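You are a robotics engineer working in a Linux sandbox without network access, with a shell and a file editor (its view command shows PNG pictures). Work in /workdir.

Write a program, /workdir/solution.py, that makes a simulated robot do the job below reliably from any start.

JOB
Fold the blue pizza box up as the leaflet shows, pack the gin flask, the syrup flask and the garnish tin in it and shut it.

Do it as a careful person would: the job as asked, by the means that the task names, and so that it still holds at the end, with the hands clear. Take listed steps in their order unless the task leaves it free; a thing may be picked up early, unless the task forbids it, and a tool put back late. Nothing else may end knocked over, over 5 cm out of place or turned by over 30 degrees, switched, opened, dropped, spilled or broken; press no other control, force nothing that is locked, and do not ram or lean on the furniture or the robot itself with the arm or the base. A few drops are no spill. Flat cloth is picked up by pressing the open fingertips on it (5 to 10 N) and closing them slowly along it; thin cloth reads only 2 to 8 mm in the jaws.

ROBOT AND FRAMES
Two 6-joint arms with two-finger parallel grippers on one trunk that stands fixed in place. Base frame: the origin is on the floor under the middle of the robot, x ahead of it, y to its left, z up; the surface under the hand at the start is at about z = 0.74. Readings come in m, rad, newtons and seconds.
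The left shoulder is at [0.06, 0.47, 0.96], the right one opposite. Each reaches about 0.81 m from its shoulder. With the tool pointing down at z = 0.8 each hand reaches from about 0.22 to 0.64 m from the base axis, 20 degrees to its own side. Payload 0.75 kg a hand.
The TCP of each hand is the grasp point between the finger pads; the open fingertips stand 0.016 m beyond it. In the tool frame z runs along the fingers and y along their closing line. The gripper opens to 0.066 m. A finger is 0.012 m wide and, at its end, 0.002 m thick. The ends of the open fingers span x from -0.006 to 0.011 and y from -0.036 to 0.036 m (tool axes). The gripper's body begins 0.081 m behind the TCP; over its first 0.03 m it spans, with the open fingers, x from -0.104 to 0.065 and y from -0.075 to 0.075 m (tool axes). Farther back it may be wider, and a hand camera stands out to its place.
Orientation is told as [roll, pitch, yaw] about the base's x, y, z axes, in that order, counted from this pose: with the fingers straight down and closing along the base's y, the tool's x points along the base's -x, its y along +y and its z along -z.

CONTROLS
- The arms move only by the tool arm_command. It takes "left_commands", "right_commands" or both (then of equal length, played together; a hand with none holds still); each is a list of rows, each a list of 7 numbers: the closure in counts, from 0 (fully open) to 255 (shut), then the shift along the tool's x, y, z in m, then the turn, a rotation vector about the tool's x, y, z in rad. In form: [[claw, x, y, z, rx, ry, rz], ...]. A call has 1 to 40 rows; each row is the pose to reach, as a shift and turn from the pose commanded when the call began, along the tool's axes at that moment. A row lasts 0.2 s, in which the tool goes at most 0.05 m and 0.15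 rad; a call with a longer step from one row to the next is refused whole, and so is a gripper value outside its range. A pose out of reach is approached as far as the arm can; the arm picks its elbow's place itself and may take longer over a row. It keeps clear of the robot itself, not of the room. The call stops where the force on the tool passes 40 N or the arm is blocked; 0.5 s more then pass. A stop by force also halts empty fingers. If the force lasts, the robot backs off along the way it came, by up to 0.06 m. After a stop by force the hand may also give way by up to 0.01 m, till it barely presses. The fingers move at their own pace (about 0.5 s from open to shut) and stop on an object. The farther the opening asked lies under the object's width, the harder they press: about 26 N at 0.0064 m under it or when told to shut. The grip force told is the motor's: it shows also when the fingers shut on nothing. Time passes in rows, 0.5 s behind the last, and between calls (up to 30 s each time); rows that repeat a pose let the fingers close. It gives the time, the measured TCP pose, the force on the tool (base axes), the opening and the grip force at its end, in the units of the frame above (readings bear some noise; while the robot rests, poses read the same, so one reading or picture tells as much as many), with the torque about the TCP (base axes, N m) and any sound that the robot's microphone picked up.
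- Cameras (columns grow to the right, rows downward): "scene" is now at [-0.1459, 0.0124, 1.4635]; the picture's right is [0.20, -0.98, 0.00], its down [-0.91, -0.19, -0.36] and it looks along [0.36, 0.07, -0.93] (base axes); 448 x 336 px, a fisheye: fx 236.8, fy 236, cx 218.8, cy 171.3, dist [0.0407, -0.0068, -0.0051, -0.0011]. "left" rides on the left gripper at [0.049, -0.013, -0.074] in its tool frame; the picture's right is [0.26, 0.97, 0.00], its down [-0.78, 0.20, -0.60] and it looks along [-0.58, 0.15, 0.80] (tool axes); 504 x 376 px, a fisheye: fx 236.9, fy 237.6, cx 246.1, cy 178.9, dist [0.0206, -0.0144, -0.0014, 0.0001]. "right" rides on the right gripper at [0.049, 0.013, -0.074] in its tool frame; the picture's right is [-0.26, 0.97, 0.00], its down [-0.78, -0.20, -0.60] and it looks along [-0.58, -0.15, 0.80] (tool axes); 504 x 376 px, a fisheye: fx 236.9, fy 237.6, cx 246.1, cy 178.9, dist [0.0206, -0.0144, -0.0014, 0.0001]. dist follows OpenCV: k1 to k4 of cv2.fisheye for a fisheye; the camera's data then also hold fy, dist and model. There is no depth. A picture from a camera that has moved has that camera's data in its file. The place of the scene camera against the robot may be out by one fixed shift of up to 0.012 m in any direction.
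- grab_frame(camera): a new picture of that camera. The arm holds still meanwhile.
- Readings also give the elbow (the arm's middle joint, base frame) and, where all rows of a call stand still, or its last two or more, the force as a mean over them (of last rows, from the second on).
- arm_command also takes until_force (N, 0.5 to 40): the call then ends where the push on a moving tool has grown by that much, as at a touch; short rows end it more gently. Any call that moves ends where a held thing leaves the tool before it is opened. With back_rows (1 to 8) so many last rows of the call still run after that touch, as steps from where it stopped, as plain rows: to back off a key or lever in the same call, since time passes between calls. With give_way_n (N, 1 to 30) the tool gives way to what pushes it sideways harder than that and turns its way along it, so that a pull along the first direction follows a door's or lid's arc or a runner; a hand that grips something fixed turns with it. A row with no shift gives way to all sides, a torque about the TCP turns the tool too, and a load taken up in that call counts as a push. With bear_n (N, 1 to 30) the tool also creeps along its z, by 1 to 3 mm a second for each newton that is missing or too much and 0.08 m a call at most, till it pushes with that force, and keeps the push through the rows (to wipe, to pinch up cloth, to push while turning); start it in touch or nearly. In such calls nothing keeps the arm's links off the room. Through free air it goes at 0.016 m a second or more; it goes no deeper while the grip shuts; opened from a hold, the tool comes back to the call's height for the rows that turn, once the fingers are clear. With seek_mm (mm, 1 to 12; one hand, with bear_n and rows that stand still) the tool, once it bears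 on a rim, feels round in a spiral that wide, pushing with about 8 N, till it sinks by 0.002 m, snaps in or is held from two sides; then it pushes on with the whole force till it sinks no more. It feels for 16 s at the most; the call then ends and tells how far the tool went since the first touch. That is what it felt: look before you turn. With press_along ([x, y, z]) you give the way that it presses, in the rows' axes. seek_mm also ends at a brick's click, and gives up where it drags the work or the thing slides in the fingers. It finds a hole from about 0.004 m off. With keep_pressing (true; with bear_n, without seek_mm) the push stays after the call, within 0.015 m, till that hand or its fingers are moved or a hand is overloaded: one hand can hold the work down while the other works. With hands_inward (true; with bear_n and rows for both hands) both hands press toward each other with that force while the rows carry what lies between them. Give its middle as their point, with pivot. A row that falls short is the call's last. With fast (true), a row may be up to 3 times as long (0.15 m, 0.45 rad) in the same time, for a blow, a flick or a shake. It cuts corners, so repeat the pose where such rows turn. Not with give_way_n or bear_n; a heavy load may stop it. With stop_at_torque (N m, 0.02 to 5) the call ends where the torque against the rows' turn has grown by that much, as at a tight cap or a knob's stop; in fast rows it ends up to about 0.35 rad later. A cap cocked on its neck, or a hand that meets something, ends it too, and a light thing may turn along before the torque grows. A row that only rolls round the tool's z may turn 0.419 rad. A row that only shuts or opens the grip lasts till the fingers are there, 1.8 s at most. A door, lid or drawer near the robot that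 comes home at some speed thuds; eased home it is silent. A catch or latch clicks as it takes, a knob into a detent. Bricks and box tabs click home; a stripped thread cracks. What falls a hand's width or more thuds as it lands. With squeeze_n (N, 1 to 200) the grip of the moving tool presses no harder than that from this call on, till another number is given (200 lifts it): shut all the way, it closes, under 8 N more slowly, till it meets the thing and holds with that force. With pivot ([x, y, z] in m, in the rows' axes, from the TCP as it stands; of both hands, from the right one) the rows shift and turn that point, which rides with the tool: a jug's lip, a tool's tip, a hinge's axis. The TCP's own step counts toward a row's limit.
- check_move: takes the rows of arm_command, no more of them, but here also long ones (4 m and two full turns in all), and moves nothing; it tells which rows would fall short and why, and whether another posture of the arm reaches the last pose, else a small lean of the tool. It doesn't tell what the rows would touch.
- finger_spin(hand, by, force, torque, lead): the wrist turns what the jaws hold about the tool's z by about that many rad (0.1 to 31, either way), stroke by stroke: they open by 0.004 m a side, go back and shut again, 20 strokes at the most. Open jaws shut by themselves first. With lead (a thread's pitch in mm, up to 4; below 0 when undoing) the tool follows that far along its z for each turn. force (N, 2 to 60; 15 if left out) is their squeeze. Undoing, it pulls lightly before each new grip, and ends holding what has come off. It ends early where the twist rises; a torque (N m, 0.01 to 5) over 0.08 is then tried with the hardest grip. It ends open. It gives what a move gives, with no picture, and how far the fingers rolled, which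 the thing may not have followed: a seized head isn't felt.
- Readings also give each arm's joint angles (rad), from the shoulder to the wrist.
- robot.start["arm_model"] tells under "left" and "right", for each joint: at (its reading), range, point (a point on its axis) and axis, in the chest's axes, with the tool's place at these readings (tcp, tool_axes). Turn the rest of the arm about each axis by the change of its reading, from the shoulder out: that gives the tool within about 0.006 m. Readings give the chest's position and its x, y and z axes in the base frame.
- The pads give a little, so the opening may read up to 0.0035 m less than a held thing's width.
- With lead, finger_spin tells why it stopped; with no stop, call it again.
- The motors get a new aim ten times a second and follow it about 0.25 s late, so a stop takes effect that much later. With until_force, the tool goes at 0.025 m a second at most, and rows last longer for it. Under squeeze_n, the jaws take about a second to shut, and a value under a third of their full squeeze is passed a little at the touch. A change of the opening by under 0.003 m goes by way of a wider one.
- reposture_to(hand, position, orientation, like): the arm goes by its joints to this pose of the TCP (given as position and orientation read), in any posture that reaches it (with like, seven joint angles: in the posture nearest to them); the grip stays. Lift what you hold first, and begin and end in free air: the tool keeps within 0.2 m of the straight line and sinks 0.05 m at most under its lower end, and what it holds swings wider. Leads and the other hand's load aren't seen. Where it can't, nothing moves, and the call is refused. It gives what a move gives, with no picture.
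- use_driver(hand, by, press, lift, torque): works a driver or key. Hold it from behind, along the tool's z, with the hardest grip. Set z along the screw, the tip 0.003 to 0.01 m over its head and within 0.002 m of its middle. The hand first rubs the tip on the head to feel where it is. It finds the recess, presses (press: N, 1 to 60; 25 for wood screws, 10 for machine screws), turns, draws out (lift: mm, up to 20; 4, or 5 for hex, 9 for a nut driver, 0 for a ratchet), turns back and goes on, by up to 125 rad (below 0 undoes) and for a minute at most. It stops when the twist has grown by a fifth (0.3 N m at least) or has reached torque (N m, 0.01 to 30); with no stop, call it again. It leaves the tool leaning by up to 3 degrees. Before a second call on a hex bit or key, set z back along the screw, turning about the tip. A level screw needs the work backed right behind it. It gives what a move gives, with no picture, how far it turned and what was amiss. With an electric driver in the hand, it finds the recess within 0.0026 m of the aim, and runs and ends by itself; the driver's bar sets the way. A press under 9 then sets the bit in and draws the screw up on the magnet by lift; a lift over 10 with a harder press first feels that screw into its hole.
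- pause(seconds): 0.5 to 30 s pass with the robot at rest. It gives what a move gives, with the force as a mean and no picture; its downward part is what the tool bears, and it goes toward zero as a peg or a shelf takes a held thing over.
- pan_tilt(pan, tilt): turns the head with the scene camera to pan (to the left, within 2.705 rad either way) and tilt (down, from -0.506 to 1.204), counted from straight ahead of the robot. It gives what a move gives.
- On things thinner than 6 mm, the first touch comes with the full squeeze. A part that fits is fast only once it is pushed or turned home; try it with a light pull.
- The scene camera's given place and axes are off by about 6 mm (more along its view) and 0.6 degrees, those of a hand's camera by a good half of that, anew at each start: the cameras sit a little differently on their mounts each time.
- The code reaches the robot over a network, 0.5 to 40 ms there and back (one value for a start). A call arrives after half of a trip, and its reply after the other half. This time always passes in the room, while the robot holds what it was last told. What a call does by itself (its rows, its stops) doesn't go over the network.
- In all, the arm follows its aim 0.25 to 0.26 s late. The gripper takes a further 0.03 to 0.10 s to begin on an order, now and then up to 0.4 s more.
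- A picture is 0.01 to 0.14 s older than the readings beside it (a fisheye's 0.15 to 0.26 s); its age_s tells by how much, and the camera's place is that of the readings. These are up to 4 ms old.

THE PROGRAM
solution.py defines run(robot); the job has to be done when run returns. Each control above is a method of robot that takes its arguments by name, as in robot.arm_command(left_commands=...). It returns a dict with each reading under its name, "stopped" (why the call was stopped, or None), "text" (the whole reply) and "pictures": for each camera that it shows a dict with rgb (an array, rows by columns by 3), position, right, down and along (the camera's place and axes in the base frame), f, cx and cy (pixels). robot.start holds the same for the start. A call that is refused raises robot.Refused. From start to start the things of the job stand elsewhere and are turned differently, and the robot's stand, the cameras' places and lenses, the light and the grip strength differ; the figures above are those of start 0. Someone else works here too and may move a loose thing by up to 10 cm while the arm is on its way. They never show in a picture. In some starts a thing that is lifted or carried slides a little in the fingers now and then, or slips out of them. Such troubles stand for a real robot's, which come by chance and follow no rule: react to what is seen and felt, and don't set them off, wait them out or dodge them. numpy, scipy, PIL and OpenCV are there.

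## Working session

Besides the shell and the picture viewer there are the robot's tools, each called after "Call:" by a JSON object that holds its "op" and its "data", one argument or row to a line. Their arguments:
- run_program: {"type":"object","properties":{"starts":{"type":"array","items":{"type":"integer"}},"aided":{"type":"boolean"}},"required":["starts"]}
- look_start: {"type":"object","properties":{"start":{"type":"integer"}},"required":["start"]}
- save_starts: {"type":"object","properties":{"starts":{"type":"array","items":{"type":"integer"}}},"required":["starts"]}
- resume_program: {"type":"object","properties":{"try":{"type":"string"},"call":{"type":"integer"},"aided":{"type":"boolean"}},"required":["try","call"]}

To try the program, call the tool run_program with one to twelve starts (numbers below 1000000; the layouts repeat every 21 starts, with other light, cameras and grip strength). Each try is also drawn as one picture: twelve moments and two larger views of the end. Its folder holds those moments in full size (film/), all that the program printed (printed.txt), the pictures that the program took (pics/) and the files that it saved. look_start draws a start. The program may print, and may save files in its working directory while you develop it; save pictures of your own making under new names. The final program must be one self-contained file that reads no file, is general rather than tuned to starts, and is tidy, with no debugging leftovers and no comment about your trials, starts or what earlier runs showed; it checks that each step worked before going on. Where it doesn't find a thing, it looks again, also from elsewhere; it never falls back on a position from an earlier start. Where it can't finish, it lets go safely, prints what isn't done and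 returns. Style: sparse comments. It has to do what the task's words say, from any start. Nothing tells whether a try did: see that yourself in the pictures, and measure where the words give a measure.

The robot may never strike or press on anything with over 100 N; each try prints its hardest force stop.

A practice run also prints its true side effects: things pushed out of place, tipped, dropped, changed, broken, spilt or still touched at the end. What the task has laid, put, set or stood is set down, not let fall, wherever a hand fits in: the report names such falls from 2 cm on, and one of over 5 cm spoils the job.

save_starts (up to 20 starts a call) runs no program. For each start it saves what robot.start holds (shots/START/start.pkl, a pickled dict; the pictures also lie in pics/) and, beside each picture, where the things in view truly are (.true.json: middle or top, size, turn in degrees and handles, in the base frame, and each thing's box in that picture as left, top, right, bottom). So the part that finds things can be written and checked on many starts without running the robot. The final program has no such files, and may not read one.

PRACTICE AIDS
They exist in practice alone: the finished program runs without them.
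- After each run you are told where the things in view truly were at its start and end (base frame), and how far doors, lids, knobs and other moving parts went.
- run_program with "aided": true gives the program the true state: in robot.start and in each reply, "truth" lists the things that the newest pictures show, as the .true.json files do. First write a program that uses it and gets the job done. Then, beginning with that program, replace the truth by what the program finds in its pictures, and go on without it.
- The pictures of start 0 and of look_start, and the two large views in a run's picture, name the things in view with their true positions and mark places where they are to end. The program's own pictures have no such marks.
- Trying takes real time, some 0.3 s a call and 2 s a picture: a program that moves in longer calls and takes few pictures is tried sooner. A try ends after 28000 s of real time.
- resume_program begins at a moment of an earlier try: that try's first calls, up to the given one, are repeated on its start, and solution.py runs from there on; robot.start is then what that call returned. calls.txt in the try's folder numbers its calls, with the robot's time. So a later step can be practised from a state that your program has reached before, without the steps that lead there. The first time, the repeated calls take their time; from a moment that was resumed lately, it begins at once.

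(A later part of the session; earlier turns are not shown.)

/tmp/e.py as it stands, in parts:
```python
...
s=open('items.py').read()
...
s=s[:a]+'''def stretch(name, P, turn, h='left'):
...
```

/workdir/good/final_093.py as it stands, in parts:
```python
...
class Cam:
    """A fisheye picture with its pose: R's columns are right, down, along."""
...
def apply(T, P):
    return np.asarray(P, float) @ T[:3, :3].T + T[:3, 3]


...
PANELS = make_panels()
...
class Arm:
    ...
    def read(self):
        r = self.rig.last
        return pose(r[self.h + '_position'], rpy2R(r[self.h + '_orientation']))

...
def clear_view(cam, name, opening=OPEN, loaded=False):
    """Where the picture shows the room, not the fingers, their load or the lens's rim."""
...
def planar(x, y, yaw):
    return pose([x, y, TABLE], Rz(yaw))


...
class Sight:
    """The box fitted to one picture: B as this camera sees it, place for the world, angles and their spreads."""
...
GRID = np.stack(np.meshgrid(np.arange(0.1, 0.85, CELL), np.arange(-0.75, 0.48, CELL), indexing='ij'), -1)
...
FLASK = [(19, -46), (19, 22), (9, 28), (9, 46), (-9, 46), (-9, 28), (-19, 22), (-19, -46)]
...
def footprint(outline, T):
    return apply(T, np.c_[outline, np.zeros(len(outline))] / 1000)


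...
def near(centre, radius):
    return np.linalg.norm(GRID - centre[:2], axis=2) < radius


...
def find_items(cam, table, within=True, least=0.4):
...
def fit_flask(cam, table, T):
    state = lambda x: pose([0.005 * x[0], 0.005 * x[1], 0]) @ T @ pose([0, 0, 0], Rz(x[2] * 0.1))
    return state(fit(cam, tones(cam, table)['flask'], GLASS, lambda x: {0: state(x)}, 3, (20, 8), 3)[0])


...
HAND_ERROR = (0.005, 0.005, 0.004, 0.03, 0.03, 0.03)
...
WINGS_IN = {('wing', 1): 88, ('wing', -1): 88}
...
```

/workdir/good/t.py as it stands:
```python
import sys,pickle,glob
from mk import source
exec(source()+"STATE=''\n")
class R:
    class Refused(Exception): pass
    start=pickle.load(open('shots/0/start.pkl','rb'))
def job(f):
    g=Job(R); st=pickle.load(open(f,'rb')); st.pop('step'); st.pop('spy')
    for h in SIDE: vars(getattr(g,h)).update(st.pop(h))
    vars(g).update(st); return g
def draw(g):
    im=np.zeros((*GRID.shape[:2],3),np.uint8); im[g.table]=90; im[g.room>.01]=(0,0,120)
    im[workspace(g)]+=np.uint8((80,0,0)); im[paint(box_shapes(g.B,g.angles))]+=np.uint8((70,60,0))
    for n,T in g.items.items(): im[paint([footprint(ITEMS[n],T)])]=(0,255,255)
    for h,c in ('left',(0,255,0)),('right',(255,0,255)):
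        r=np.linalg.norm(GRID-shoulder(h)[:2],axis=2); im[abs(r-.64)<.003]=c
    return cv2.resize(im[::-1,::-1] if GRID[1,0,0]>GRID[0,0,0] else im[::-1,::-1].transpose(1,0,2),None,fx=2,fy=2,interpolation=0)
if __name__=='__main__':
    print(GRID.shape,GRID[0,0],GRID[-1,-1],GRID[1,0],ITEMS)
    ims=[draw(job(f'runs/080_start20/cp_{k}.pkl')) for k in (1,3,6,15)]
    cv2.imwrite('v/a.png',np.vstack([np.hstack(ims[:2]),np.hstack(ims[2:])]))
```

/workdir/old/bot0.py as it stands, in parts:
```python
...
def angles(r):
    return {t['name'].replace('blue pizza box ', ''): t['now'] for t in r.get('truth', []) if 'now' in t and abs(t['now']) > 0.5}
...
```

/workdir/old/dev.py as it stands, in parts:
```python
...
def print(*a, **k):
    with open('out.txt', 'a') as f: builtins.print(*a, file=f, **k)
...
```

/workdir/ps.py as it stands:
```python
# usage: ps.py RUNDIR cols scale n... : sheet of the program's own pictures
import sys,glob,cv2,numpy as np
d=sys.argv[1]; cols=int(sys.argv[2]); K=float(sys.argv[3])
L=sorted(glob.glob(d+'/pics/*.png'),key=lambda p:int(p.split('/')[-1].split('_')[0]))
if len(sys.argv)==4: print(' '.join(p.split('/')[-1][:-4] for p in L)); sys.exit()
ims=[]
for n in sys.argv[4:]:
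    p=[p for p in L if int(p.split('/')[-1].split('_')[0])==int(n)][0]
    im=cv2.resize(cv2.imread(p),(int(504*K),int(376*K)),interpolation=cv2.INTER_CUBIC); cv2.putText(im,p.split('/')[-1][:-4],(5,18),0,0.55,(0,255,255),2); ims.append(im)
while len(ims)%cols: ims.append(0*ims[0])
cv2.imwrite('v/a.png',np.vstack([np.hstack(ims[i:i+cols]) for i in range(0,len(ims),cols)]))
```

```bash
cd /workdir && cat see.py && sed -n 80,200p model.py && grep -n "def press" -A22 fold.py
```

```text
# The open fingers' outlines in a hand camera's picture, in pixels from its centre.
FINGERS = [[(-62, -38), (-80, -44), (-190, 35), (-280, 40), (-280, 220), (-85, 220)],
           [(66, -74), (215, -45), (280, -52), (280, 220), (185, 220), (66, -48)]]
STRIP = np.arange(-8, 8.1, 0.5)
TAPER = np.exp(-STRIP ** 2 / 32) / np.exp(-STRIP ** 2 / 32).sum()


def clear_view(cam, name, opening=OPEN, loaded=False):
    """Where the picture shows the room, not the fingers, their load or the lens's rim."""
    mask = np.zeros(cam.rgb.shape[:2], np.uint8)
    cv2.circle(mask, tuple(map(int, cam.c)), 250, 1, -1)
    for finger, way in zip(FINGERS, (1, -1)) if name in SIDE else []:
        P = np.array(finger, float)
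        shift = way * (OPEN - opening) * np.outer(1200 + 8 * np.maximum(P[:, 1], 0), [1, -0.22])
        cv2.fillPoly(mask, [np.int32((P + shift) * [SIDE[name], 1] + cam.c)], 0)
    if loaded:
        cv2.ellipse(mask, tuple(map(int, cam.c - [0, 20])), (85, 150), -14 * SIDE[name], 0, 360, 0, -1)
    return mask.astype(np.float32)


def blueness(rgb):
    f = cv2.GaussianBlur(rgb.astype(np.float32), (0, 0), 0.6)
    return np.clip(5 * (f[..., 2] - f[..., 0]) / (f[..., 2] + f[..., 0] + 16), -1, 1)


def cast(cam, prisms, frames, uv):
    rays = (cam.ray(uv.reshape(-1, 2)) @ cam.R.T).astype(np.float32)
    hits = np.array([(np.full(len(rays), 8.0), -np.ones(len(rays)))] + [p.hit(frames[p.part], cam.p, rays) for p in prisms])
    first = hits[:, 0].argmin(0)
    return [v.reshape(uv.shape[:-1]) for v in (*hits[first, :, np.arange(len(rays))].T, first - 1)]


class Edges:
    """Short lines across the model's visible edges, and how well the picture matches each at each shift."""

    def __init__(self, cam, image, prisms, frames, reach, gap):
        self.cam = cam
        P = np.vstack([apply(frames[p.part], p.marks) for p in prisms])
        uv = cam.project(P)
        way = cam.project(np.vstack([apply(frames[p.part], p.marks + p.ways) for p in prisms])) - uv
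        length = np.linalg.norm(way, axis=1) + 1e-9
        keep = np.diff(np.floor(np.cumsum(length) / gap), prepend=0) > 0
        keep &= sample(cv2.dilate(cam.view, np.ones((21, 21))), uv[:, None])[:, 0] > 0.5
        i = np.flatnonzero(keep)
        source = np.concatenate([[k] * len(p.marks) for k, p in enumerate(prisms)])
        if len(i):
            depth, _, first = cast(cam, prisms, frames, uv[i])
            i = i[(depth > np.linalg.norm(P[i] - cam.p, axis=1) - 0.008) | (first == source[i]) & (prisms is BOX)]
        if not len(i):
            raise Failed('the thing is out of view')
        n = np.c_[-way[i, 1], way[i, 0]] / length[i, None]
        T = cast(cam, prisms, frames, uv[i, None] + n[:, None] * STRIP[:, None])[1]
        T = gaussian_filter1d(T, 1.6, axis=1, mode='nearest')
        T -= (T @ TAPER)[:, None]
        power = T ** 2 @ TAPER
        ok = power > min(0.3, power.max())
        i, self.n, T = i[ok], n[ok], T[ok] * TAPER / power[ok, None]
        self.uv = uv[i]
        self.parts = list(dict.fromkeys(p.part for p in prisms))
        self.owner = np.array([self.parts.index(p.part) for p in prisms])[source[i]]
        self.local = np.vstack([p.marks for p in prisms])[i]
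        self.shifts = np.arange(-reach, reach + 0.1, 0.5)
        U = self.uv[:, None] + self.n[:, None] * np.arange(-reach - 8, reach + 8.1, 0.5)[:, None]
        seen = sliding_window_view(sample(cam.view, U), len(STRIP), 1)[..., 6:-6].min(2) > 0.9
        match = np.einsum('idk,ik->id', sliding_window_view(sample(image, U), len(STRIP), 1), T)
        self.seen, self.match = seen, np.clip(match, 0, 1.2) * seen

    def moved(self, frames):
        M = np.array([frames[part] for part in self.parts])[self.owner]
        return ((self.cam.project(np.einsum('nij,nj->ni', M[:, :3, :3], self.local) + M[:, :3, 3]) - self.uv) * self.n).sum(1)

    def at(self, table, d):
        k = np.rint((d - self.shifts[0]) * 2).astype(int)
        return np.where((k >= 0) & (k < table.shape[1]), table[np.arange(len(table)), np.clip(k, 0, table.shape[1] - 1)], 0)

    def climb(self, J, x0, X, blurs):
        """Draws each row of X toward the matching edges near it, against a unit prior."""
        m = self.match
        peaks = np.pad(m[:, 1:-1] * (m[:, 1:-1] >= m[:, 2:]) * (m[:, 1:-1] > m[:, :-2]), ((0, 0), (1, 1))) ** 2
        for blur in blurs:
            G = np.exp(-(self.shifts[:, None] - self.shifts) ** 2 / (2 * blur ** 2))
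            mass = peaks @ G
            aim = peaks * self.shifts @ G / (mass + 1e-9)
            for _ in range(3):
                d = (X - x0) @ J.T
                w = self.at(mass / (mass + 0.15), d) / max(blur, 2.0) ** 2
                H = (J.T * w[:, None]) @ J + np.eye(len(x0))
                X = np.linalg.solve(H, ((w * (self.at(aim, d) + J @ x0)) @ J)[..., None])[..., 0]
        score = self.at(mass, (X - x0) @ J.T).sum(1) - (X ** 2).sum(1)
        return X[score.argmax()], H[score.argmax()]


def fit(cam, image, prisms, frames_at, size, reaches=(45, 20, 8), gap=6):
    """The unit-prior parameters x for which frames_at(x) matches the picture, their covariance and the edges."""
    x, rng = np.zeros(size), np.random.default_rng(0)
    for k, reach in enumerate(reaches):
        edges = Edges(cam, image, prisms, frames_at(x), reach, gap)
        J = np.array([edges.moved(frames_at(x + 0.01 * e)) * 100 for e in np.eye(size)]).T
        X = x + rng.normal(size=(60 if k < len(reaches) - 1 else 1, size)) / (1 + 2 * k)
        X[0] = x
        x, H = edges.climb(J, x, X, [b for b in (10, 6, 3.5, 2, 1.2) if b <= max(2, reach / 4)])
    d = edges.moved(frames_at(x))
    edges.found = np.max([edges.at(edges.match, d + k) for k in (-1, 0, 1)], 0) > 0.3
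    edges.shown = edges.at(edges.seen, d) > 0
    return x, np.linalg.inv(H), edges


def planar(x, y, yaw):
    return pose([x, y, TABLE], Rz(yaw))


def twist(v, about):
    R = expR(v[3:])
    return pose(about - R @ about + v[:3], R)


class Sight:
    """The box fitted to one picture: B as this camera sees it, place for the world, angles and their spreads."""

    def __init__(self, cam, B, angles, free, slack, error, about, **kw):
        scale = np.r_[slack, error, np.radians(list(free.values()))]

        def state(x):
            v = x * scale
            place = pose([v[0], v[1], 0]) @ B @ pose([0, 0, 0], Rz(v[2]))
            turned = {k: angles.get(k, 0) + math.degrees(a) for k, a in zip(free, v[9:])}
            return place, twist(v[3:9], about) @ place, {**angles, **turned}

        def frames_at(x):
            _, Bx, ax = state(x)
            return {k: Bx @ F for k, F in panel_frames(ax).items()}

        x, cov, self.edges = fit(cam, blueness(cam.rgb), BOX, frames_at, len(scale), **kw)
        self.place, self.B, self.angles = state(x)
        self.spread = dict(zip(free, np.sqrt(np.diag(cov))[9:] * list(free.values())))
        self.found, self.shown = int(self.edges.found.sum()), int(self.edges.shown.sum())
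        self.odd = float(x @ x)
        self.score = 1.5 * self.found - 0.5 * self.shown - self.odd


CELL = 0.003
GRID = np.stack(np.meshgrid(np.arange(0.1, 0.85, CELL), np.arange(-0.75, 0.48, CELL), indexing='ij'), -1)
DISC = [(24 * cos(a), 24 * sin(a)) for a in range(0, 360, 30)]
FLASK = [(19, -46), (19, 22), (9, 28), (9, 46), (-9, 46), (-9, 28), (-19, 22), (-19, -46)]
ITEMS = {'gin flask': FLASK, 'syrup flask': FLASK, 'garnish tin': DISC}
GLASS = [Prism(0, FLASK[:3] + FLASK[5:], 1, 21, [1] * 8, [1, 21]), Prism(0, FLASK[2:6], 3, 19, [1] * 6, [3, 19])]


def from_above(cam, image, z):
    return sample(image, cam.project(np.dstack([GRID, np.full(GRID.shape[:2], TABLE + z)])))


def cells(P):
    return np.int32(np.rint((np.asarray(P)[..., 1::-1] - GRID[0, 0, ::-1]) / CELL))


def footprint(outline, T):
    return apply(T, np.c_[outline, np.zeros(len(outline))] / 1000)


def paint(shapes, margin=0.0):
    mask = np.zeros(GRID.shape[:2], np.uint8)
    for P in shapes:
        cv2.fillConvexPoly(mask, cv2.convexHull(cells(P)), 1)
    return cv2.distanceTransform(1 - mask, cv2.DIST_L2, 5) * CELL <= margin


def box_shapes(B, angles):
    F = panel_frames(angles)
    return [apply(B @ F[p.part], p.corners) for p in BOX]


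def best_match(image, mask, centre, turns, allowed, ring=3):
    """Where, and turned by how much about its centre, the mask fits the image best: x, y, turn and score."""
    c = cells(centre)
    r = int(np.abs(np.argwhere(mask)[:, ::-1] - c).max() * 1.2) + ring + 3
    best = (0, 0, 0, -9)
    for turn in turns:
        M = cv2.getRotationMatrix2D(tuple(map(float, c)), turn, 1)
        M[:, 2] += r - c
        inner = cv2.warpAffine(mask.astype(np.float32), M, (2 * r + 1, 2 * r + 1))
        rim = cv2.dilate(inner, np.ones((2 * ring + 1,) * 2)) - inner
        score = cv2.filter2D(image, -1, inner / inner.sum() - rim / rim.sum(), borderType=cv2.BORDER_CONSTANT) / 2
        at = np.unravel_index(np.where(allowed, score, -9).argmax(), score.shape)
        best = max(best, (*GRID[at], D(turn), score[at]), key=lambda b: b[3])
    return best


def near(centre, radius):
    return np.linalg.norm(GRID - centre[:2], axis=2) < radius


def tones(cam, table):
    """How much each pixel looks like wood and like each item, from -1 to 1, going by the colour seen on the table."""
    rgb = cv2.GaussianBlur(cam.rgb.astype(np.float32), (0, 0), 0.6)
    f = np.log(rgb + 8)
    u, v, top = f[..., 1] - f[..., 0], f[..., 2] - f[..., 1], f.max(2)
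    pixels = np.indices(u.shape)[::-1].reshape(2, -1).T
    warm = table[spots(cam.on_plane(pixels, TABLE))].reshape(u.shape) & (cam.view > 0)
    warm &= (u + v < -0.2) & (top > 4.5) & (np.abs(u - v / 1.9) < 0.15) & (rgb[..., 1] < 250)
    if warm.sum() < 150:
        raise Failed('the table is out of view')
    lime, grey, cool, light = (w - np.median(w[warm]) for w in (u - v / 1.9, v, u + v, top))
    fold = lambda *parts: np.clip(np.min(parts, 0), -1, 1).astype(np.float32)
    glare = fold(rgb[..., 1] - 245, 225 - rgb[..., 2])
    no_glare = np.maximum((245 - rgb[..., 0]) / 8, (-0.04 - grey) / 0.08)
    flask = fold((lime - 0.17) / 0.12, (0.42 - grey) / 0.1, (top - 3.3) / 0.3, no_glare)
    pale = fold((grey - 0.15) / 0.07, (0.22 - u - v) / 0.1, (0.15 - lime) / 0.08, (top - 4.0) / 0.3)
    wood = np.maximum(fold((0.14 - grey) / 0.05, (0.13 - np.abs(lime)) / 0.05, (light + 0.8) / 0.2), glare)
    return {'wood': wood, 'flask': flask, 'green': fold((cool - 0.1) / 0.1, flask), 'pale': np.where(top > 4.3, pale, pale * 0.2)}


def opened(mask, size):
    return cv2.morphologyEx(np.uint8(mask), cv2.MORPH_OPEN, np.ones((size, size)))


def table_top(cam, blank):
    """The table round the blank, and what the leaflet hides of it; that shadow's near rim is the leaflet's foot."""
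    ahead = GRID[..., 0] > 0.2
    tone = tones(cam, paint(blank, 0.06) & ahead)
    _, labels, stats, _ = cv2.connectedComponentsWithStats(opened((from_above(cam, tone['wood'], 0) > 0) & ahead, 3))
    top = paint([GRID[np.isin(labels, 1 + np.flatnonzero(stats[1:, 4] > 0.2 * stats[1:, 4].max()))]])
    paper = from_above(cam, np.maximum(tone['pale'], blueness(cam.rgb) - 0.5), 0) > 0
    paper &= (GRID[..., 0] > 0.45) & top.any(0) & ~paint(blank, 0.02)
    return top, opened(1 - opened(~paper, 5), 23) > 0


def find_box(cam, B, angles, turns, radius):
    """The box's most likely places within the radius of B, one for each list of turns."""
    mask = paint([cam.on_plane(cam.project(P), TABLE) for P in box_shapes(B, angles)])
    image = from_above(cam, blueness(cam.rgb), 0)
    found = [best_match(image, mask, B[:3, 3], some, near(B[:3, 3], radius), 6) for some in turns]
    return [pose([x, y, TABLE], Rz(turn) @ B[:3, :3]) for x, y, turn, _ in found]


def find_items(cam, table, within=True, least=0.4):
    found, here, tone = {}, planar(0.4, 0, 0), tones(cam, table)
    flasks, green, pale = (from_above(cam, tone[k] * cam.view, z) for k, z in (('flask', 0.014), ('green', 0.014), ('pale', 0.022)))
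    shape = paint([footprint(FLASK[:2] + FLASK[6:], here), footprint(FLASK[2:6], here)])
    for _ in range(2):
        x, y, turn, score = best_match(flasks, shape, here[:3, 3], range(0, 360, 10), table & within)
        if score > 0.35:
            body = paint([footprint(FLASK, planar(x, y, turn))])
            gin = (green[body] > 0).sum() > 0.18 * (flasks[body] > 0).sum()
            found.setdefault('gin flask' if gin else 'syrup flask', planar(x, y, turn))
            flasks[body] = -1
    x, y, _, score = best_match(pale, paint([footprint(DISC, here)]), here[:3, 3], [0], table & within, 4)
    if score > least:
        found['garnish tin'] = planar(x, y, 0)
    return found


def fit_flask(cam, table, T):
    state = lambda x: pose([0.005 * x[0], 0.005 * x[1], 0]) @ T @ pose([0, 0, 0], Rz(x[2] * 0.1))
    return state(fit(cam, tones(cam, table)['flask'], GLASS, lambda x: {0: state(x)}, 3, (20, 8), 3)[0])


def fit_tin(cam, T):
    """Fits the two rings of the lid's label and rim, whose size also gives the distance."""
    image = np.log(cv2.GaussianBlur(cam.rgb.astype(np.float32), (0, 0), 0.7) + 20)
    ring = np.array([(cos(a), sin(a), 0) for a in range(0, 360, 12)])
    top = T[:3, 3] + [0, 0, 0.024]
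    for span in 0.012, 0.002:
        x, y, k = np.stack(np.meshgrid(*[np.linspace(-span, span, 13)] * 3)).reshape(3, -1)
        P = top + np.c_[x, y, 0 * x] + np.outer(2 * k, (top - cam.p) / np.linalg.norm(top - cam.p))
        at = lambda r: sample(image, cam.project(P[:, None] + r * ring))
        edge = lambda r: np.tanh(np.linalg.norm(at(r - 0.0012) - at(r + 0.0012), axis=2) / 0.5).mean(1)
        top = P[np.argmax(edge(0.0184) + edge(0.0235) - 0.03 * ((P[:, 2] - TABLE - 0.024) / 0.008) ** 2)]
    return pose(top - [0, 0, 0.024], T[:3, :3])


def face_points(outline):
    P = np.array(outline, np.float32)
    grid = np.stack(np.meshgrid(*map(np.arange, P.min(0), P.max(0) + 0.1, (2.0, 2.0))), -1).reshape(-1, 2)
    way = np.roll(P, -1, 0) - P
    inside = ((grid[:, None] - P) * (way[:, ::-1] * [-1, 1])).sum(2).min(1) > -1e-3
    return np.c_[grid[inside], np.full(inside.sum(), 3)] / 1000


FACES = {name: face_points(panel[3]) for name, panel in PANELS.items()}
FINGER = np.array([(x, y, 16 - s) for s in (0, 12, 24, 36, 48)
                   for x in (-4 - s / 8, 3.5, 10 + s / 8) for y in (0, 1.5 + 0.31 * s, 3 + 0.62 * s)]) / 1000
BODY = np.array([(x, y, -81) for x in range(-104, 70, 13) for w in [75 if abs(x) < 30 else 30] for y in np.linspace(-w, w, 7)]) / 1000


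def box_heights(B, angles):
    F = panel_frames(angles)
    P = np.vstack([apply(B @ F[name], points) for name, points in FACES.items()])
    H = np.zeros(GRID.shape[:2], np.float32)
    np.maximum.at(H, spots(P), np.float32(P[:, 2] - TABLE))
    return H


def spots(P):
    return tuple(np.clip(cells(P)[:, ::-1], 0, np.array(GRID.shape[:2]) - 1).T)


def clearance(H, T, opening):
    """How far the hand at T stays above the heights H."""
    finger = FINGER + [0, opening / 2, 0]
    P = apply(T, np.vstack([finger, finger * [1, -1, 1], BODY]))
    return (P[:, 2] - TABLE - H[spots(P)]).min()
    def hit(self, M, eye, rays):
        normals = (self.normals @ M[:3, :3].T).astype(np.float32)
        slope = normals @ rays.T
        t = (self.offsets - normals @ (eye - M[:3, 3]).astype(np.float32))[:, None] / (slope + 1e-9)
        enter = np.where(slope < 0, t, -1)
        near = enter.max(0)
        return np.where((near > 0) & (near < np.where(slope < 0, 9, t).min(0)), near, 9), self.shades[enter.argmax(0)]


def box_prisms():
    out = []
    for name, (_, _, _, pts) in PANELS.items():
        folds = [v[1:3] for k, v in PANELS.items() if name == v[0] or name == k != 'base']
        folded = lambda a, b: any(np.abs((np.array([a, b]) - at) @ way).max() < 0.5 for at, way in folds)
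        out.append(Prism(name, pts, 0, 3, [1 if folded(a, b) else -1 for a, b in zip(pts, pts[1:] + pts[:1])] + [1, 1], [1.5]))
    for x in (-50.5, 50.5):
        out.append(Prism('inner', [(x - 19, 202), (x + 19, 202), (x + 16, 205), (x - 16, 205)], 0, 3, [-1] * 4 + [1, 1], [1.5]))
        out.append(Prism('base', [(x - 17, 86), (x + 17, 86), (x + 17, 90), (x - 17, 90)], 2.9, 3.1, [-1] * 6, [3]))
    return out


BOX = box_prisms()


MOUNT = np.array([[-0.2559, -0.7757, -0.5769], [0.9667, -0.2054, -0.1527], [0.0, -0.5967, 0.8024]])
TIP = [(8.6, 33, 16), (-1.6, 33, 16), (1.95, 8.9, -14.0), (-3.2, 0.0, -16.0)]


def mount_guess(h):
    s = SIDE[h]
    return pose([0.0486, 0.0129 * s, -0.074], MOUNT * [[s, 1, 1], [1, s, s], [s, 1, 1]])


def fit_mount(h, pics):
    """Places the hand's camera in the tool frame so that the open fingertips lie where it sees them."""
    M = mount_guess(h)
    cam = Cam(pics[0])
    cam.p, cam.R = M[:3, 3].copy(), M[:3, :3]
    g = cv2.GaussianBlur(np.max([np.asarray(p['rgb']).max(2) for p in pics], 0).astype(np.float32), (0, 0), 0.6)
    a, b = np.array(TIP[0]), np.array(TIP[1])
    lines = [(a + TIP[2], a), (a, b), (b, b + TIP[3])]
    P = np.array([u + (v - u) * k for u, v in lines for k in np.linspace(0.12, 0.88, 10)])
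    T = np.repeat([v - u for u, v in lines], 10, 0)
    P, T = np.r_[P, P * [1, -1, 1]] / 1000, np.r_[T, T * [1, -1, 1]] * 1e-5
    t = cam.project(P + T) - cam.project(P)
    n = np.c_[-t[:, 1], t[:, 0]] / np.linalg.norm(t, axis=1)[:, None] * np.repeat([1, -1], 30)[:, None]
    grid = np.stack(np.meshgrid(*[np.arange(-10, 10.1, 1.0)] * 2, np.arange(-12, 12.1, 1.5)), -1).reshape(-1, 3) / 1000
    uv = cam.project(P[None] - grid[:, None])
    dark, light = sample(g, uv - 2.5 * n), sample(g, uv + 2.5 * n)
    x = grid[np.clip((light - dark) / (dark + 15), -1, 1.5).mean(1).argmax()]
    s, k = np.arange(-6, 6.01, 0.5), np.arange(len(P))
    uv = cam.project(P - x)
    V = sample(g, uv[:, None] + n[:, None] * s[None, :, None])
    i = np.argmax(V[:, 8:-4] - V[:, 4:-8], 1)
    prof = V[k[:, None], i[:, None] + np.arange(13)]
    lo, hi = prof[:, :2].mean(1), prof[:, -2:].mean(1)
    U = uv + n * (s[i] - 0.25 + 0.5 * np.clip((hi[:, None] - prof) / (hi - lo + 1e-6)[:, None], 0, 1).sum(1))[:, None]
    ok = hi - lo > 25
    misses = lambda x: np.r_[((cam.project(P - x) - U) * n).sum(1)[ok], x / 0.01]
    M[:3, 3] += least_squares(misses, x, loss='cauchy', f_scale=0.6, x_scale=0.001).x
    return M
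25:def press(g, a, x, y, R, force=20, opening=OPEN, z=3):
26-    a.finger(0)
27-    a.go(g.B @ hand([x, y, z + 37], R), OPEN, 0.04)
28-    B = g.look(a, needed=False)
29-    a.move(B @ hand([x, y, z + 17], R), opening=opening)
30-    a.settle(B @ hand([x, y, z + 9], R), 0.004)
31-    a.move(B @ hand([x, y, z + 2], R), step=0.004)
32-    a.move(a.want, push=(0, 0, -force - 3))
33-    a.rest()
34-
35-
36-def touch(g, a, goal, wanted):
37-    """Where and how the hand best presses on the blank, near y = wanted, to slide it to the goal."""
38-    H = cv2.dilate(g.room, np.ones((9, 9)))
39-
40-    def cost(way):
41-        ends = [B @ hand([*way[:2], 0], way[2]) for B in (g.B, goal)]
42-        borne = all(g.table[spots(apply(T, [[0, 0.04, 0], [0, -0.04, 0]]))].all() for T in ends)
43-        free = borne and all(clearance(H, up(0.008) @ T, OPEN) > 0 for T in ends)
44-        return sum(effort(a.h, T) for T in ends) + abs(way[1] - wanted) / 100 + abs(way[0]) / 100 if free else math.inf
45-
46-    if a is g.right:
47-        ways = itertools.product((-45, 0, 45), (-240, -180, -120, -70, -30), (aim(0), aim(180)))
```

```bash
cd /workdir && cat cam.py | head -70 && cat runs/093_start2011/pics/545_left.json && sed -n 1,40p t.py && cat mk.py
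```

```text
class Cam:
    """A fisheye picture with its pose: R's columns are right, down, along."""

    def __init__(self, d):
        self.rgb = np.asarray(d['rgb'])
        self.p = np.array(d['position'], float)
        u, _, vt = np.linalg.svd(np.array([d['right'], d['down'], d['along']], float).T)
        self.R = u @ vt
        self.f = np.array([d['f'], d.get('fy', d['f'])], float)
        self.c = np.array([d['cx'], d['cy']], float)
        self.k = np.array(d.get('dist', [0, 0, 0, 0]), float)

    def bend(self, t):
        s, k = t * t, self.k
        return t * (1 + s * (k[0] + s * (k[1] + s * (k[2] + s * k[3]))))

    def pixel(self, X):
        r = np.maximum(np.hypot(X[..., 0], X[..., 1]), 1e-9)
        t = np.minimum(np.arctan2(r, X[..., 2]), 1.35)
        return X[..., :2] * (self.bend(t) / r)[..., None] * self.f + self.c

    def project(self, P):
        return self.pixel((np.asarray(P, float) - self.p) @ self.R)

    def ray(self, uv):
        m = (np.asarray(uv, float) - self.c) / self.f
        r = np.maximum(np.linalg.norm(m, axis=-1), 1e-9)
        t = r.copy()
        for _ in range(6):
            t = np.minimum(t + r - self.bend(t), 1.4)
        return np.concatenate([m * (np.sin(t) / r)[..., None], np.cos(t)[..., None]], -1)

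    def on_plane(self, uv, z):
        d = self.ray(uv) @ self.R.T
        return self.p + d * ((z - self.p[2]) / np.minimum(d[..., 2], -1e-3))[..., None]


def sample(img, uv):
    m = uv.astype(np.float32)
    return cv2.remap(img, m[..., 0], m[..., 1], cv2.INTER_LINEAR, borderMode=cv2.BORDER_CONSTANT)
{"position": [0.3147, 0.0256, 0.8948], "right": [-0.3178, 0.9469, -0.0504], "down": [0.6455, 0.2549, 0.72], "along": [0.6946, 0.1963, -0.6921], "f": 236.9, "cx": 246.1, "cy": 178.9, "fy": 237.6, "dist": [0.0206, -0.0144, -0.0014, 0.0001], "model": "fisheye", "age_s": 0.173}from t2 import *
import collections
TB={n:top&(lf.cumsum(0)==0) for n,c,T,top,lf in tables()}
def scores(c,table):
    S=[]; bm=best_match
    def spy(*a,**k):
        r=bm(*a,**k); S.append(r); return r
    find_items.__globals__['best_match']=spy
    try: return find_items(c,table),S
    finally: find_items.__globals__['best_match']=bm
for h in sys.argv[1:]:
  cnt=collections.Counter(); ok=collections.defaultdict(list)
  for n,c,T in itertools.chain(parked() if h=='scene' else [],shots(h)):
    if n not in TB: continue
    try: F,S=scores(c,TB[n])
    except Failed: print(h,n,'no table'); continue
    x={k:(1000*np.linalg.norm(F[k][:2,3]-T[k]['centre'][:2]) if k in F else -1) for k in ITEMS if k in T}
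    bad=[k[:3]+':%.0f'%v+('' if 'box' not in T[k] else str(T[k]['box'])) for k,v in x.items() if not 0<=v<45]+['false '+k for k in F if k not in T and n[0]=='s']; cnt['n']+=len(x); cnt['bad']+=len(bad)
    if bad: print(h,n,*bad,np.round([s[3] for s in S],2))
    else:
        if len(x)==3: ok['flask'].append(S[1][3]); ok['tin'].append(S[2][3])
  print(h,cnt,{k:np.percentile(v,[0,5,25,50]).round(2) for k,v in ok.items()})
# usage: mk.py final | mk.py UNTIL TRIES [RUN STEP]
import sys,base64,pickle,glob,zlib
FILES=('kin.py','cam.py','model.py','arm.py','see.py','core.py','fold.py','lid.py','items.py','main.py')
def source(dev=True):
    src='';spans=[]
    for f in FILES:
        n=src.count('\n'); src+=open(f).read()
        if f in FILES[5:9]: spans.append((f,n,src.count('\n')))
    return src+(open('dev.py').read()+f'\nSPANS = {spans!r}\n' if dev else '')
if __name__=='__main__':
    a=sys.argv[1:]; st=''
    if a[0]=='final': open('solution.py','w').write(source(False)); sys.exit()
    if len(a)>2:
        d=glob.glob(f'runs/{a[2]}*')[0]; b=open(f'{d}/cp_{a[3]}.pkl','rb').read(); st=base64.b64encode(zlib.compress(b)).decode(); print('resume',d,'call',pickle.loads(b)['spy']['calls'])
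    open('solution.py','w').write(source()+f'STATE, UNTIL, TRIES = {st!r}, {int(a[0])}, {int(a[1])}\n')
```

```bash
cd /workdir && python3 ps.py runs/093_start2011 2 1.9 524 545 585 592 && grep -n "PLACE" fold.py | head -5
```

```text
5:NEAR_PLACE = 0.415, -0.115, -8
6:EAR_PLACE = 0.36, -0.125, 0
7:FRONT_PLACE = 0.36, -0.108, 3
8:LID_PLACE = 0.36, -0.035, 0
180:        bring(g, NEAR_PLACE)
```

View /workdir/v/a.png

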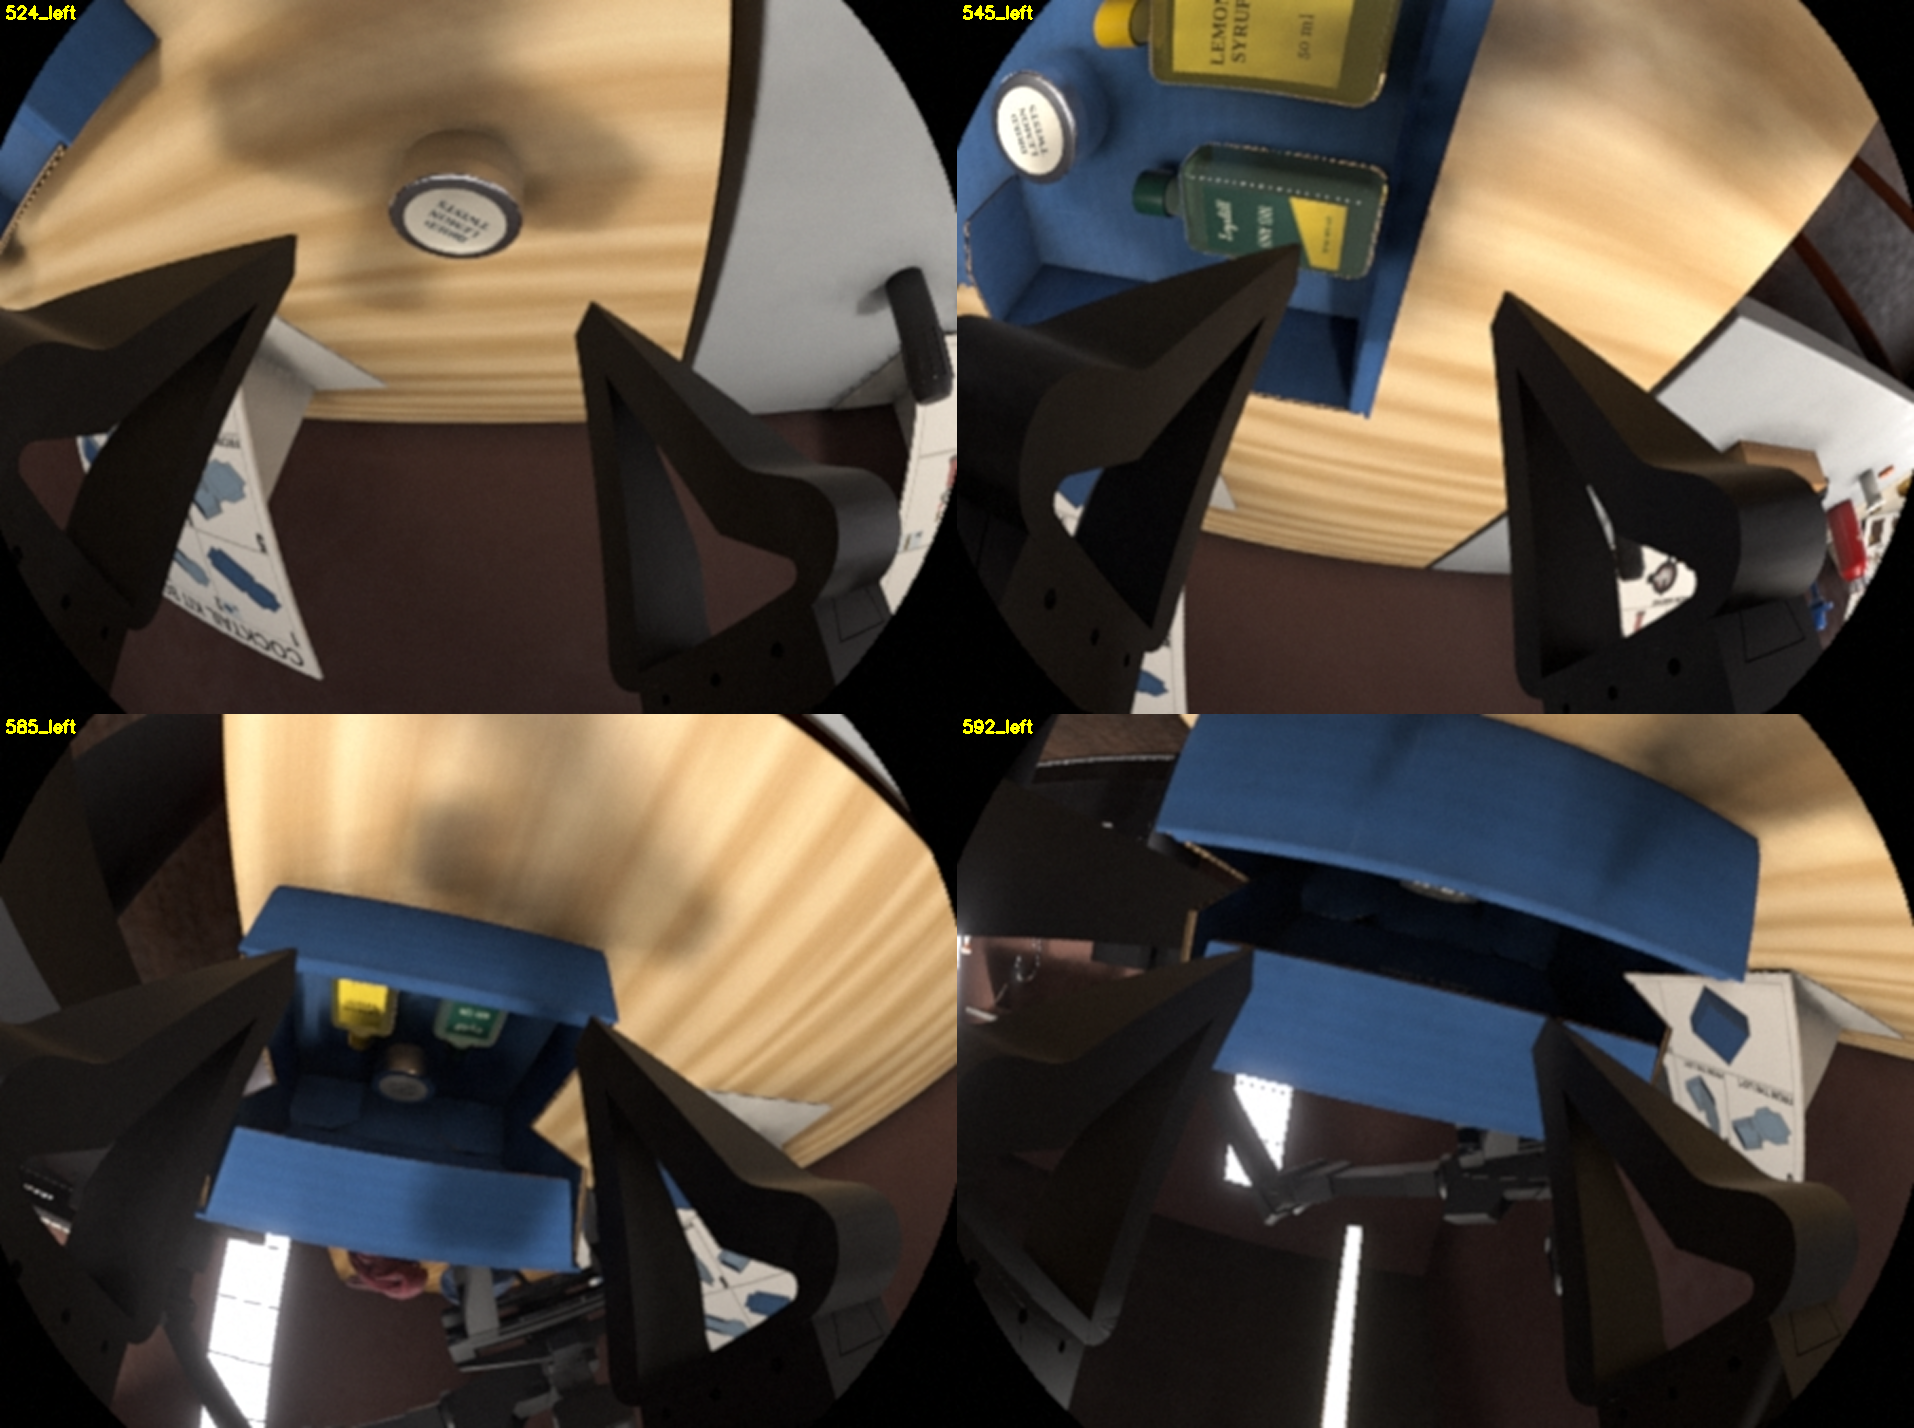

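```bash
cd /workdir && cat > m11.py <<'E'
import sys,glob,json,cv2,numpy as np
exec(open('good/final_093.py').read())
def load(p,mount):
    d=json.load(open(p[:-4]+'.json')); d['rgb']=cv2.imread(p)[...,::-1].copy()
    return d
for d in sorted(glob.glob('runs/093*')):
    L=sorted(glob.glob(d+'/pics/*_left.png'),key=lambda p:int(p.split('/')[-1].split('_')[0]))
    out=[]
    for p,ang in [(L[-7],dict(back=37,lid=0)),(L[-6],dict(back=37,lid=0)),(L[-3],dict(back=90,lid=53)),(L[-1],dict(back=90,lid=89))]:
        cam=Cam(load(p,None)); cam.view=clear_view(cam,'left')
        A={**dict.fromkeys(PANELS,90.0),'base':0,**ang}
        if ang['back']<80: A.update(dict.fromkeys(WINGS_IN,56))
        try:
            S=max((Sight(cam,planar(0.365+dx,-0.035+dy,0),A,{'back':5,'lid':5,'flap':5},(0.012,0.012,0.05),HAND_ERROR,cam.p+cam.R[:,2]*0.07) for dx,dy in ((0,0),(0.01,0),(0,-0.01),(0,0.01))),key=lambda s:s.score)
        except Failed: out.append('--'); continue
        t='%s[%d/%d sw%.1f]'%(p.split('/')[-1][:3],S.found,S.shown,S.angles['back']+S.angles['lid'])
        if ang['lid']<60:
            # re-express camera so that the box is level at the station
            M=planar(0.4,0,0)@np.linalg.inv(S.B); cam.p=apply(M,cam.p); cam.R=M[:3,:3]@cam.R
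            table=np.ones(GRID.shape[:2],bool)
            try:
                F=find_items(cam,table,near(np.array([0.4,0]),0.1))
                for k,T in F.items():
                    if 'flask' in k:
                        T=fit_flask(cam,table,T); P=footprint(FLASK,np.linalg.inv(planar(0.4,0,0))@T)*1000
                        t+=' %s %.0f..%.0f'%(k[:3],P[:,1].min(),P[:,1].max())
            except Failed: pass
        out.append(t)
    print(d[-4:],' | '.join(out))
E
timeout 550 python3 m11.py
```

```text
2000 565[97/153 sw36.7] gin -23..69 syr -26..67 | 571[112/150 sw35.8] gin -23..69 syr -29..65 | 604[170/169 sw142.2] syr -56..36 gin -28..65 | 620[160/165 sw182.5]
2001 582[115/138 sw28.5] syr -23..71 | 592[125/141 sw28.4] syr -23..70 | 624[162/162 sw144.2] syr -40..54 gin -58..34 | 640[161/159 sw181.2]
2002 617[111/150 sw35.8] gin -9..85 syr -21..72 | 620[84/110 sw37.0] syr -36..56 gin -20..72 | 658[160/160 sw145.4] syr -33..60 gin -40..53 | 673[14/152 sw180.1]
2003 568[101/153 sw33.6] gin -16..78 syr -32..61 | 576[121/157 sw33.1] gin -17..77 syr -34..59 | 607[164/166 sw137.6] syr -30..62 gin -55..39 | 623[159/160 sw181.2]
2004 530[97/146 sw34.8] gin -24..68 | 539[111/144 sw34.2] gin -25..67 | 572[160/156 sw144.6] syr -18..74 gin -12..81 | 588[167/166 sw180.8]
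2005 521[103/129 sw33.5] gin -27..66 | 527[125/163 sw33.6] gin -24..72 | 561[172/171 sw146.0] gin -44..52 syr -13..80 | 577[159/158 sw180.8]
2006 522[90/121 sw35.3] gin -27..66 syr -31..63 | 528[115/141 sw35.3] gin -15..79 syr -31..62 | 557[163/160 sw143.0] syr -60..34 gin -13..81 | 572[160/161 sw181.2]
2007 515[103/134 sw31.9] gin -23..69 syr -39..53 | 524[118/147 sw31.7] gin -23..69 syr -40..53 | 556[148/147 sw145.0] syr -61..32 gin -21..72 | 572[162/160 sw180.4]
2008 523[111/138 sw30.6] gin -33..60 | 530[122/131 sw30.3] gin -31..65 | 561[159/156 sw142.0] syr -36..57 gin -57..38 | 578[139/141 sw181.3]
2009 517[102/148 sw36.6] gin -12..82 | 524[106/142 sw35.7] gin -25..68 syr -29..64 | 556[156/164 sw141.2] syr -43..49 gin -58..34 | 572[164/164 sw180.6]
2010 570[110/131 sw30.5] gin -37..55 | 578[122/146 sw30.7] gin -34..60 | 609[177/177 sw142.9] gin -59..34 syr -7..86 | 625[165/163 sw180.6]
2011 541[115/143 sw31.7] gin -11..81 syr -24..69 | 545[92/103 sw37.0] syr -16..76 gin -7..85 | 585[157/159 sw141.9] syr -43..49 gin -9..40 | 601[161/158 sw175.5]
```

```bash
cd /workdir && python3 ps.py runs/093_start2011 3 1.2 482 493 500 503 506 515 521 534 541 && cat dev.py && ls runs | tail -40
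```

```text
# ---------------- development harness
import pickle, base64, builtins, sys, traceback, time, zlib
np.set_printoptions(suppress=True, linewidth=220, precision=1)
NAMES = {'left side': ('side', 1), 'right side': ('side', -1), 'front wall': 'front', 'wall top': 'top', 'inner wall': 'inner', 'back wall': 'back', 'lid': 'lid', 'lid flap': 'flap',
         'left lid wing': ('wing', 1), 'right lid wing': ('wing', -1), 'left front ear': ('ear', 1, 1), 'left back ear': ('ear', 1, -1), 'right front ear': ('ear', -1, 1), 'right back ear': ('ear', -1, -1)}
def short(k): return k if isinstance(k, str) else k[0][0] + ''.join('+' if s > 0 else '-' for s in k[1:])
def say(*a):
    with open('out.txt', 'a') as f: builtins.print(*a, file=f)
def where():
    f, out = sys._getframe(1), []
    while f:
        n = f.f_lineno
        for name, lo, hi in SPANS:
            if lo < n <= hi and f.f_code.co_filename == where.__code__.co_filename and f.f_code.co_name not in ('send', 'pause', 'frame', '<lambda>', 'both', '<genexpr>'): out.append('%s:%d' % (f.f_code.co_name, n - lo))
        f = f.f_back
    return '<'.join(out[:2])
class Spy:
    def __init__(s, robot):
        s.robot, s.start, s.Refused = robot, robot.start, robot.Refused
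        s.st = dict(calls=0, true={}, told={}, B=None, tb=None, things={}, start=None); s.log = []; s.g = None
    def note(s, r, kind, kw):
        st = s.st
        for t in r.get('truth', []):
            n = t['name'].replace('blue pizza box ', ''); st['things'][n] = t
            if 'now' in t and n in NAMES: st['true'][NAMES[n]] = t['now']
            if n == 'blue pizza box': st['B'] = planar(*t['centre'][:2], D(t['yaw'] - 180)); st['tb'] = (round(t['centre'][0] * 1000), round(t['centre'][1] * 1000), round(t['yaw'] % 360 - 180), t['tilt'])
        now = {k: round(v, 1 if abs(v) < 4 else None) for k, v in st['true'].items()}
        ch = ['%s=%s' % (short(k), v) for k, v in now.items() if abs(v - st['told'].get(k, 0)) > (0.9 if abs(v) < 4 else 1.5)]
        st['told'].update({k: v for k, v in now.items() if '%s=%s' % (short(k), v) in ch})
        pos = {'box': st['tb'], **{n[:3]: (*[round(c * 1000) for c in t['centre'][:2]], round(t['yaw']), t['tilt'], round(t['centre'][2] * 1000 - 740)) for n, t in st['things'].items() if n in ITEMS}}
        for n, v in pos.items():
            if v and (n not in st['told'] or np.abs(np.subtract(v, st['told'][n])).max() > 2): ch.append('%s=%s' % (n, ','.join(map(str, v)))); st['told'][n] = v
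        x = ''
        for h in SIDE:
            if h + '_commands' in kw and st['B'] is not None and s.g:
                T = pose(r[h + '_position'], rpy2R(r[h + '_orientation']))
                x += ' %s%s o%.0f f%.1f' % (h[0], np.round(apply(np.linalg.inv(st['B']) @ T, getattr(s.g, h).spot) * 1000).astype(int).tolist(), r[h + '_opening'] * 1000, r[h + '_grasp_force'])
                F = np.array(r[h + '_contact_force']); x += ' F%s' % np.round(F).astype(int).tolist() if np.linalg.norm(F) > 27 else ''
        extra = [l[:160] for l in r.get('text', '').split('\n') if l and not l.startswith(('t:', 'left_', 'right_', 'left joints', 'right joints', 'chest', 'head', 'stops so far'))] if kind in ('arm_command', 'pause') else []
        if kind == 'arm_command' or ch or extra: say('#%d %s%s' % (st['calls'], where(), x.replace(', ', ' ')), *ch, *['!' + e for e in extra])
    def __getattr__(s, kind):
        def call(**kw):
            r = getattr(s.robot, kind)(**kw); s.st['calls'] += 1; s.note(r, kind, kw)
            return {k: v for k, v in r.items() if k != 'truth'}
        return call
    def picture(s, cam, **kw):
        d = dict(vars(cam)); d['rgb'] = cv2.imencode('.png', cam.rgb)[1]; d['view'] = zlib.compress(np.uint8(cam.view).tobytes())
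        s.log.append(dict(call=s.st['calls'], cam=d, where=where(), true=dict(s.st['true']), trueB=s.st['B'], things=dict(s.st['things']), **kw))
def spy_on(spy):
    match, items = Job.match, find_items
    def m(g, cam, places, slack, error, about, share, **kw):
        args = dict(places=places, slack=slack, error=error, about=about, kw=kw, angles=dict(g.angles), doubt=dict(g.doubt), options=list(g.options)); before = dict(g.angles)
        b = match(g, cam, places, slack, error, about, share, **kw); st = spy.st
        spy.picture(cam, args=args, fit=b and (b.B, b.angles))
        x = 'NO MATCH'
        if b:
            x = '%d/%d odd%.0f' % (b.found, b.shown, b.odd)
            if st['B'] is not None:
                X = apply(np.linalg.inv(b.B), about); e = lambda B: np.round((apply(B, X) - apply(st['B'], X)) * 1000).astype(int).tolist()
                x += ' local%s world%s %.0f' % (e(b.B), np.round((b.place - st['B'])[:2, 3] * 1000).astype(int).tolist(), (heading(b.place) - heading(st['B']) + 180) % 360 - 180)
            x += ' ' + ' '.join('%s:%.0f(%s)' % (short(k), g.angles[k], '%.0f' % st['true'][k] if k in st['true'] else '?') for k in g.doubt if k in args['options'][0] or abs(g.angles[k] - st['true'].get(k, g.angles[k])) > 5) + (' UNSURE' if g.options[0] else '')
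        say('   see #%d %s %s' % (st['calls'], where(), x.replace(', ', ' ')))
        return b
    def err(n, T):
        t = spy.st['things'].get(n)
        return '%s%s' % (n[:3], [round(v) for v in ((*(T[:2, 3] - t['centre'][:2]) * 1000, ((heading(T) - t['yaw'] + 180) % 360 - 180) * ('tin' not in n)) if t else (*T[:2, 3] * 1000, heading(T)))])
    def fi(cam, *a, **kw):
        out = items(cam, *a, **kw); spy.picture(cam, items=out)
        say('   items #%d' % spy.st['calls'], where(), *[err(n, T).replace(', ', ' ') for n, T in out.items()]); return out
    def f1(fit1):
        def f(cam, *a):
            out = fit1(cam, *a); found = spy.log[-1]['items']; name = min(found, key=lambda n: apart(found[n], out)[0])
            spy.log[-1]['item'] = (name, out); say('   item', err(name, out).replace(', ', ' '), 'z%.0f' % (out[2, 3] * 1000 - 740)); return out
        return f
    Job.match = m; globals().update(find_items=fi, fit_tin=f1(fit_tin), fit_flask=f1(fit_flask))
    Failed.__init__ = lambda e, *a: (Exception.__init__(e, *a), say('   FAILED', where(), *a) if 'out of view' not in a[0] else 0)[0]
def run(robot):
    spy = Spy(robot); spy_on(spy); g = Job(spy); spy.g = g; first = 0
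    if STATE:
        st = pickle.loads(zlib.decompress(base64.b64decode(STATE))); first = st.pop('step'); spy.st = st.pop('spy')
        for h in SIDE: vars(getattr(g, h)).update(st.pop(h))
        vars(g).update(st)
    else: spy.note(robot.start, 'start', {})
    try:
        for k, (what, done, step) in list(enumerate(STEPS))[first:]:
            st = {n: v for n, v in vars(g).items() if n not in ('robot', 'last', 'left', 'right')}
            st.update({h: {n: v for n, v in vars(getattr(g, h)).items() if n != 'rig'} for h in SIDE}, step=k, spy=spy.st)
            pickle.dump(st, open('cp_%d.pkl' % k, 'wb')); say('-- %d %s: call %d t %.0f' % (k, what, spy.st['calls'], g.last['t']))
            if k == UNTIL: break
            def counted(g, n=[0]):
                n[0] += 1
                if n[0] > TRIES: raise KeyboardInterrupt
                step(g)
            trouble = attempt(g, what, done, counted)
            if trouble: say('GAVE UP', what, trouble); break
        else: say('-- DONE t %.0f' % g.last['t'])
    except KeyboardInterrupt: say('GAVE UP', what, 'tries')
    except Exception: say('CRASH', traceback.format_exc())
    finally:
        spy.grab_frame(camera='scene'); say('END', ' '.join('%s=%.0f' % (short(k), v) for k, v in spy.st['true'].items()))
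        pickle.dump(spy.log, open('log.pkl', 'wb'))
087_start36
087_start38
087_start39
088_start1008
088_start1013
088_start1016
088_start1018
088_start1019
088_start1022
088_start1027
088_start1028
089_start1009
089_start1010
089_start1011
089_start1012
089_start1014
089_start1015
089_start1017
089_start1020
089_start1021
089_start1023
089_start1024
089_start1025
090_start1010
090_start1015
090_start1023
091_start1023
092_start1010
093_start2000
093_start2001
093_start2002
093_start2003
093_start2004
093_start2005
093_start2006
093_start2007
093_start2008
093_start2009
093_start2010
093_start2011
```

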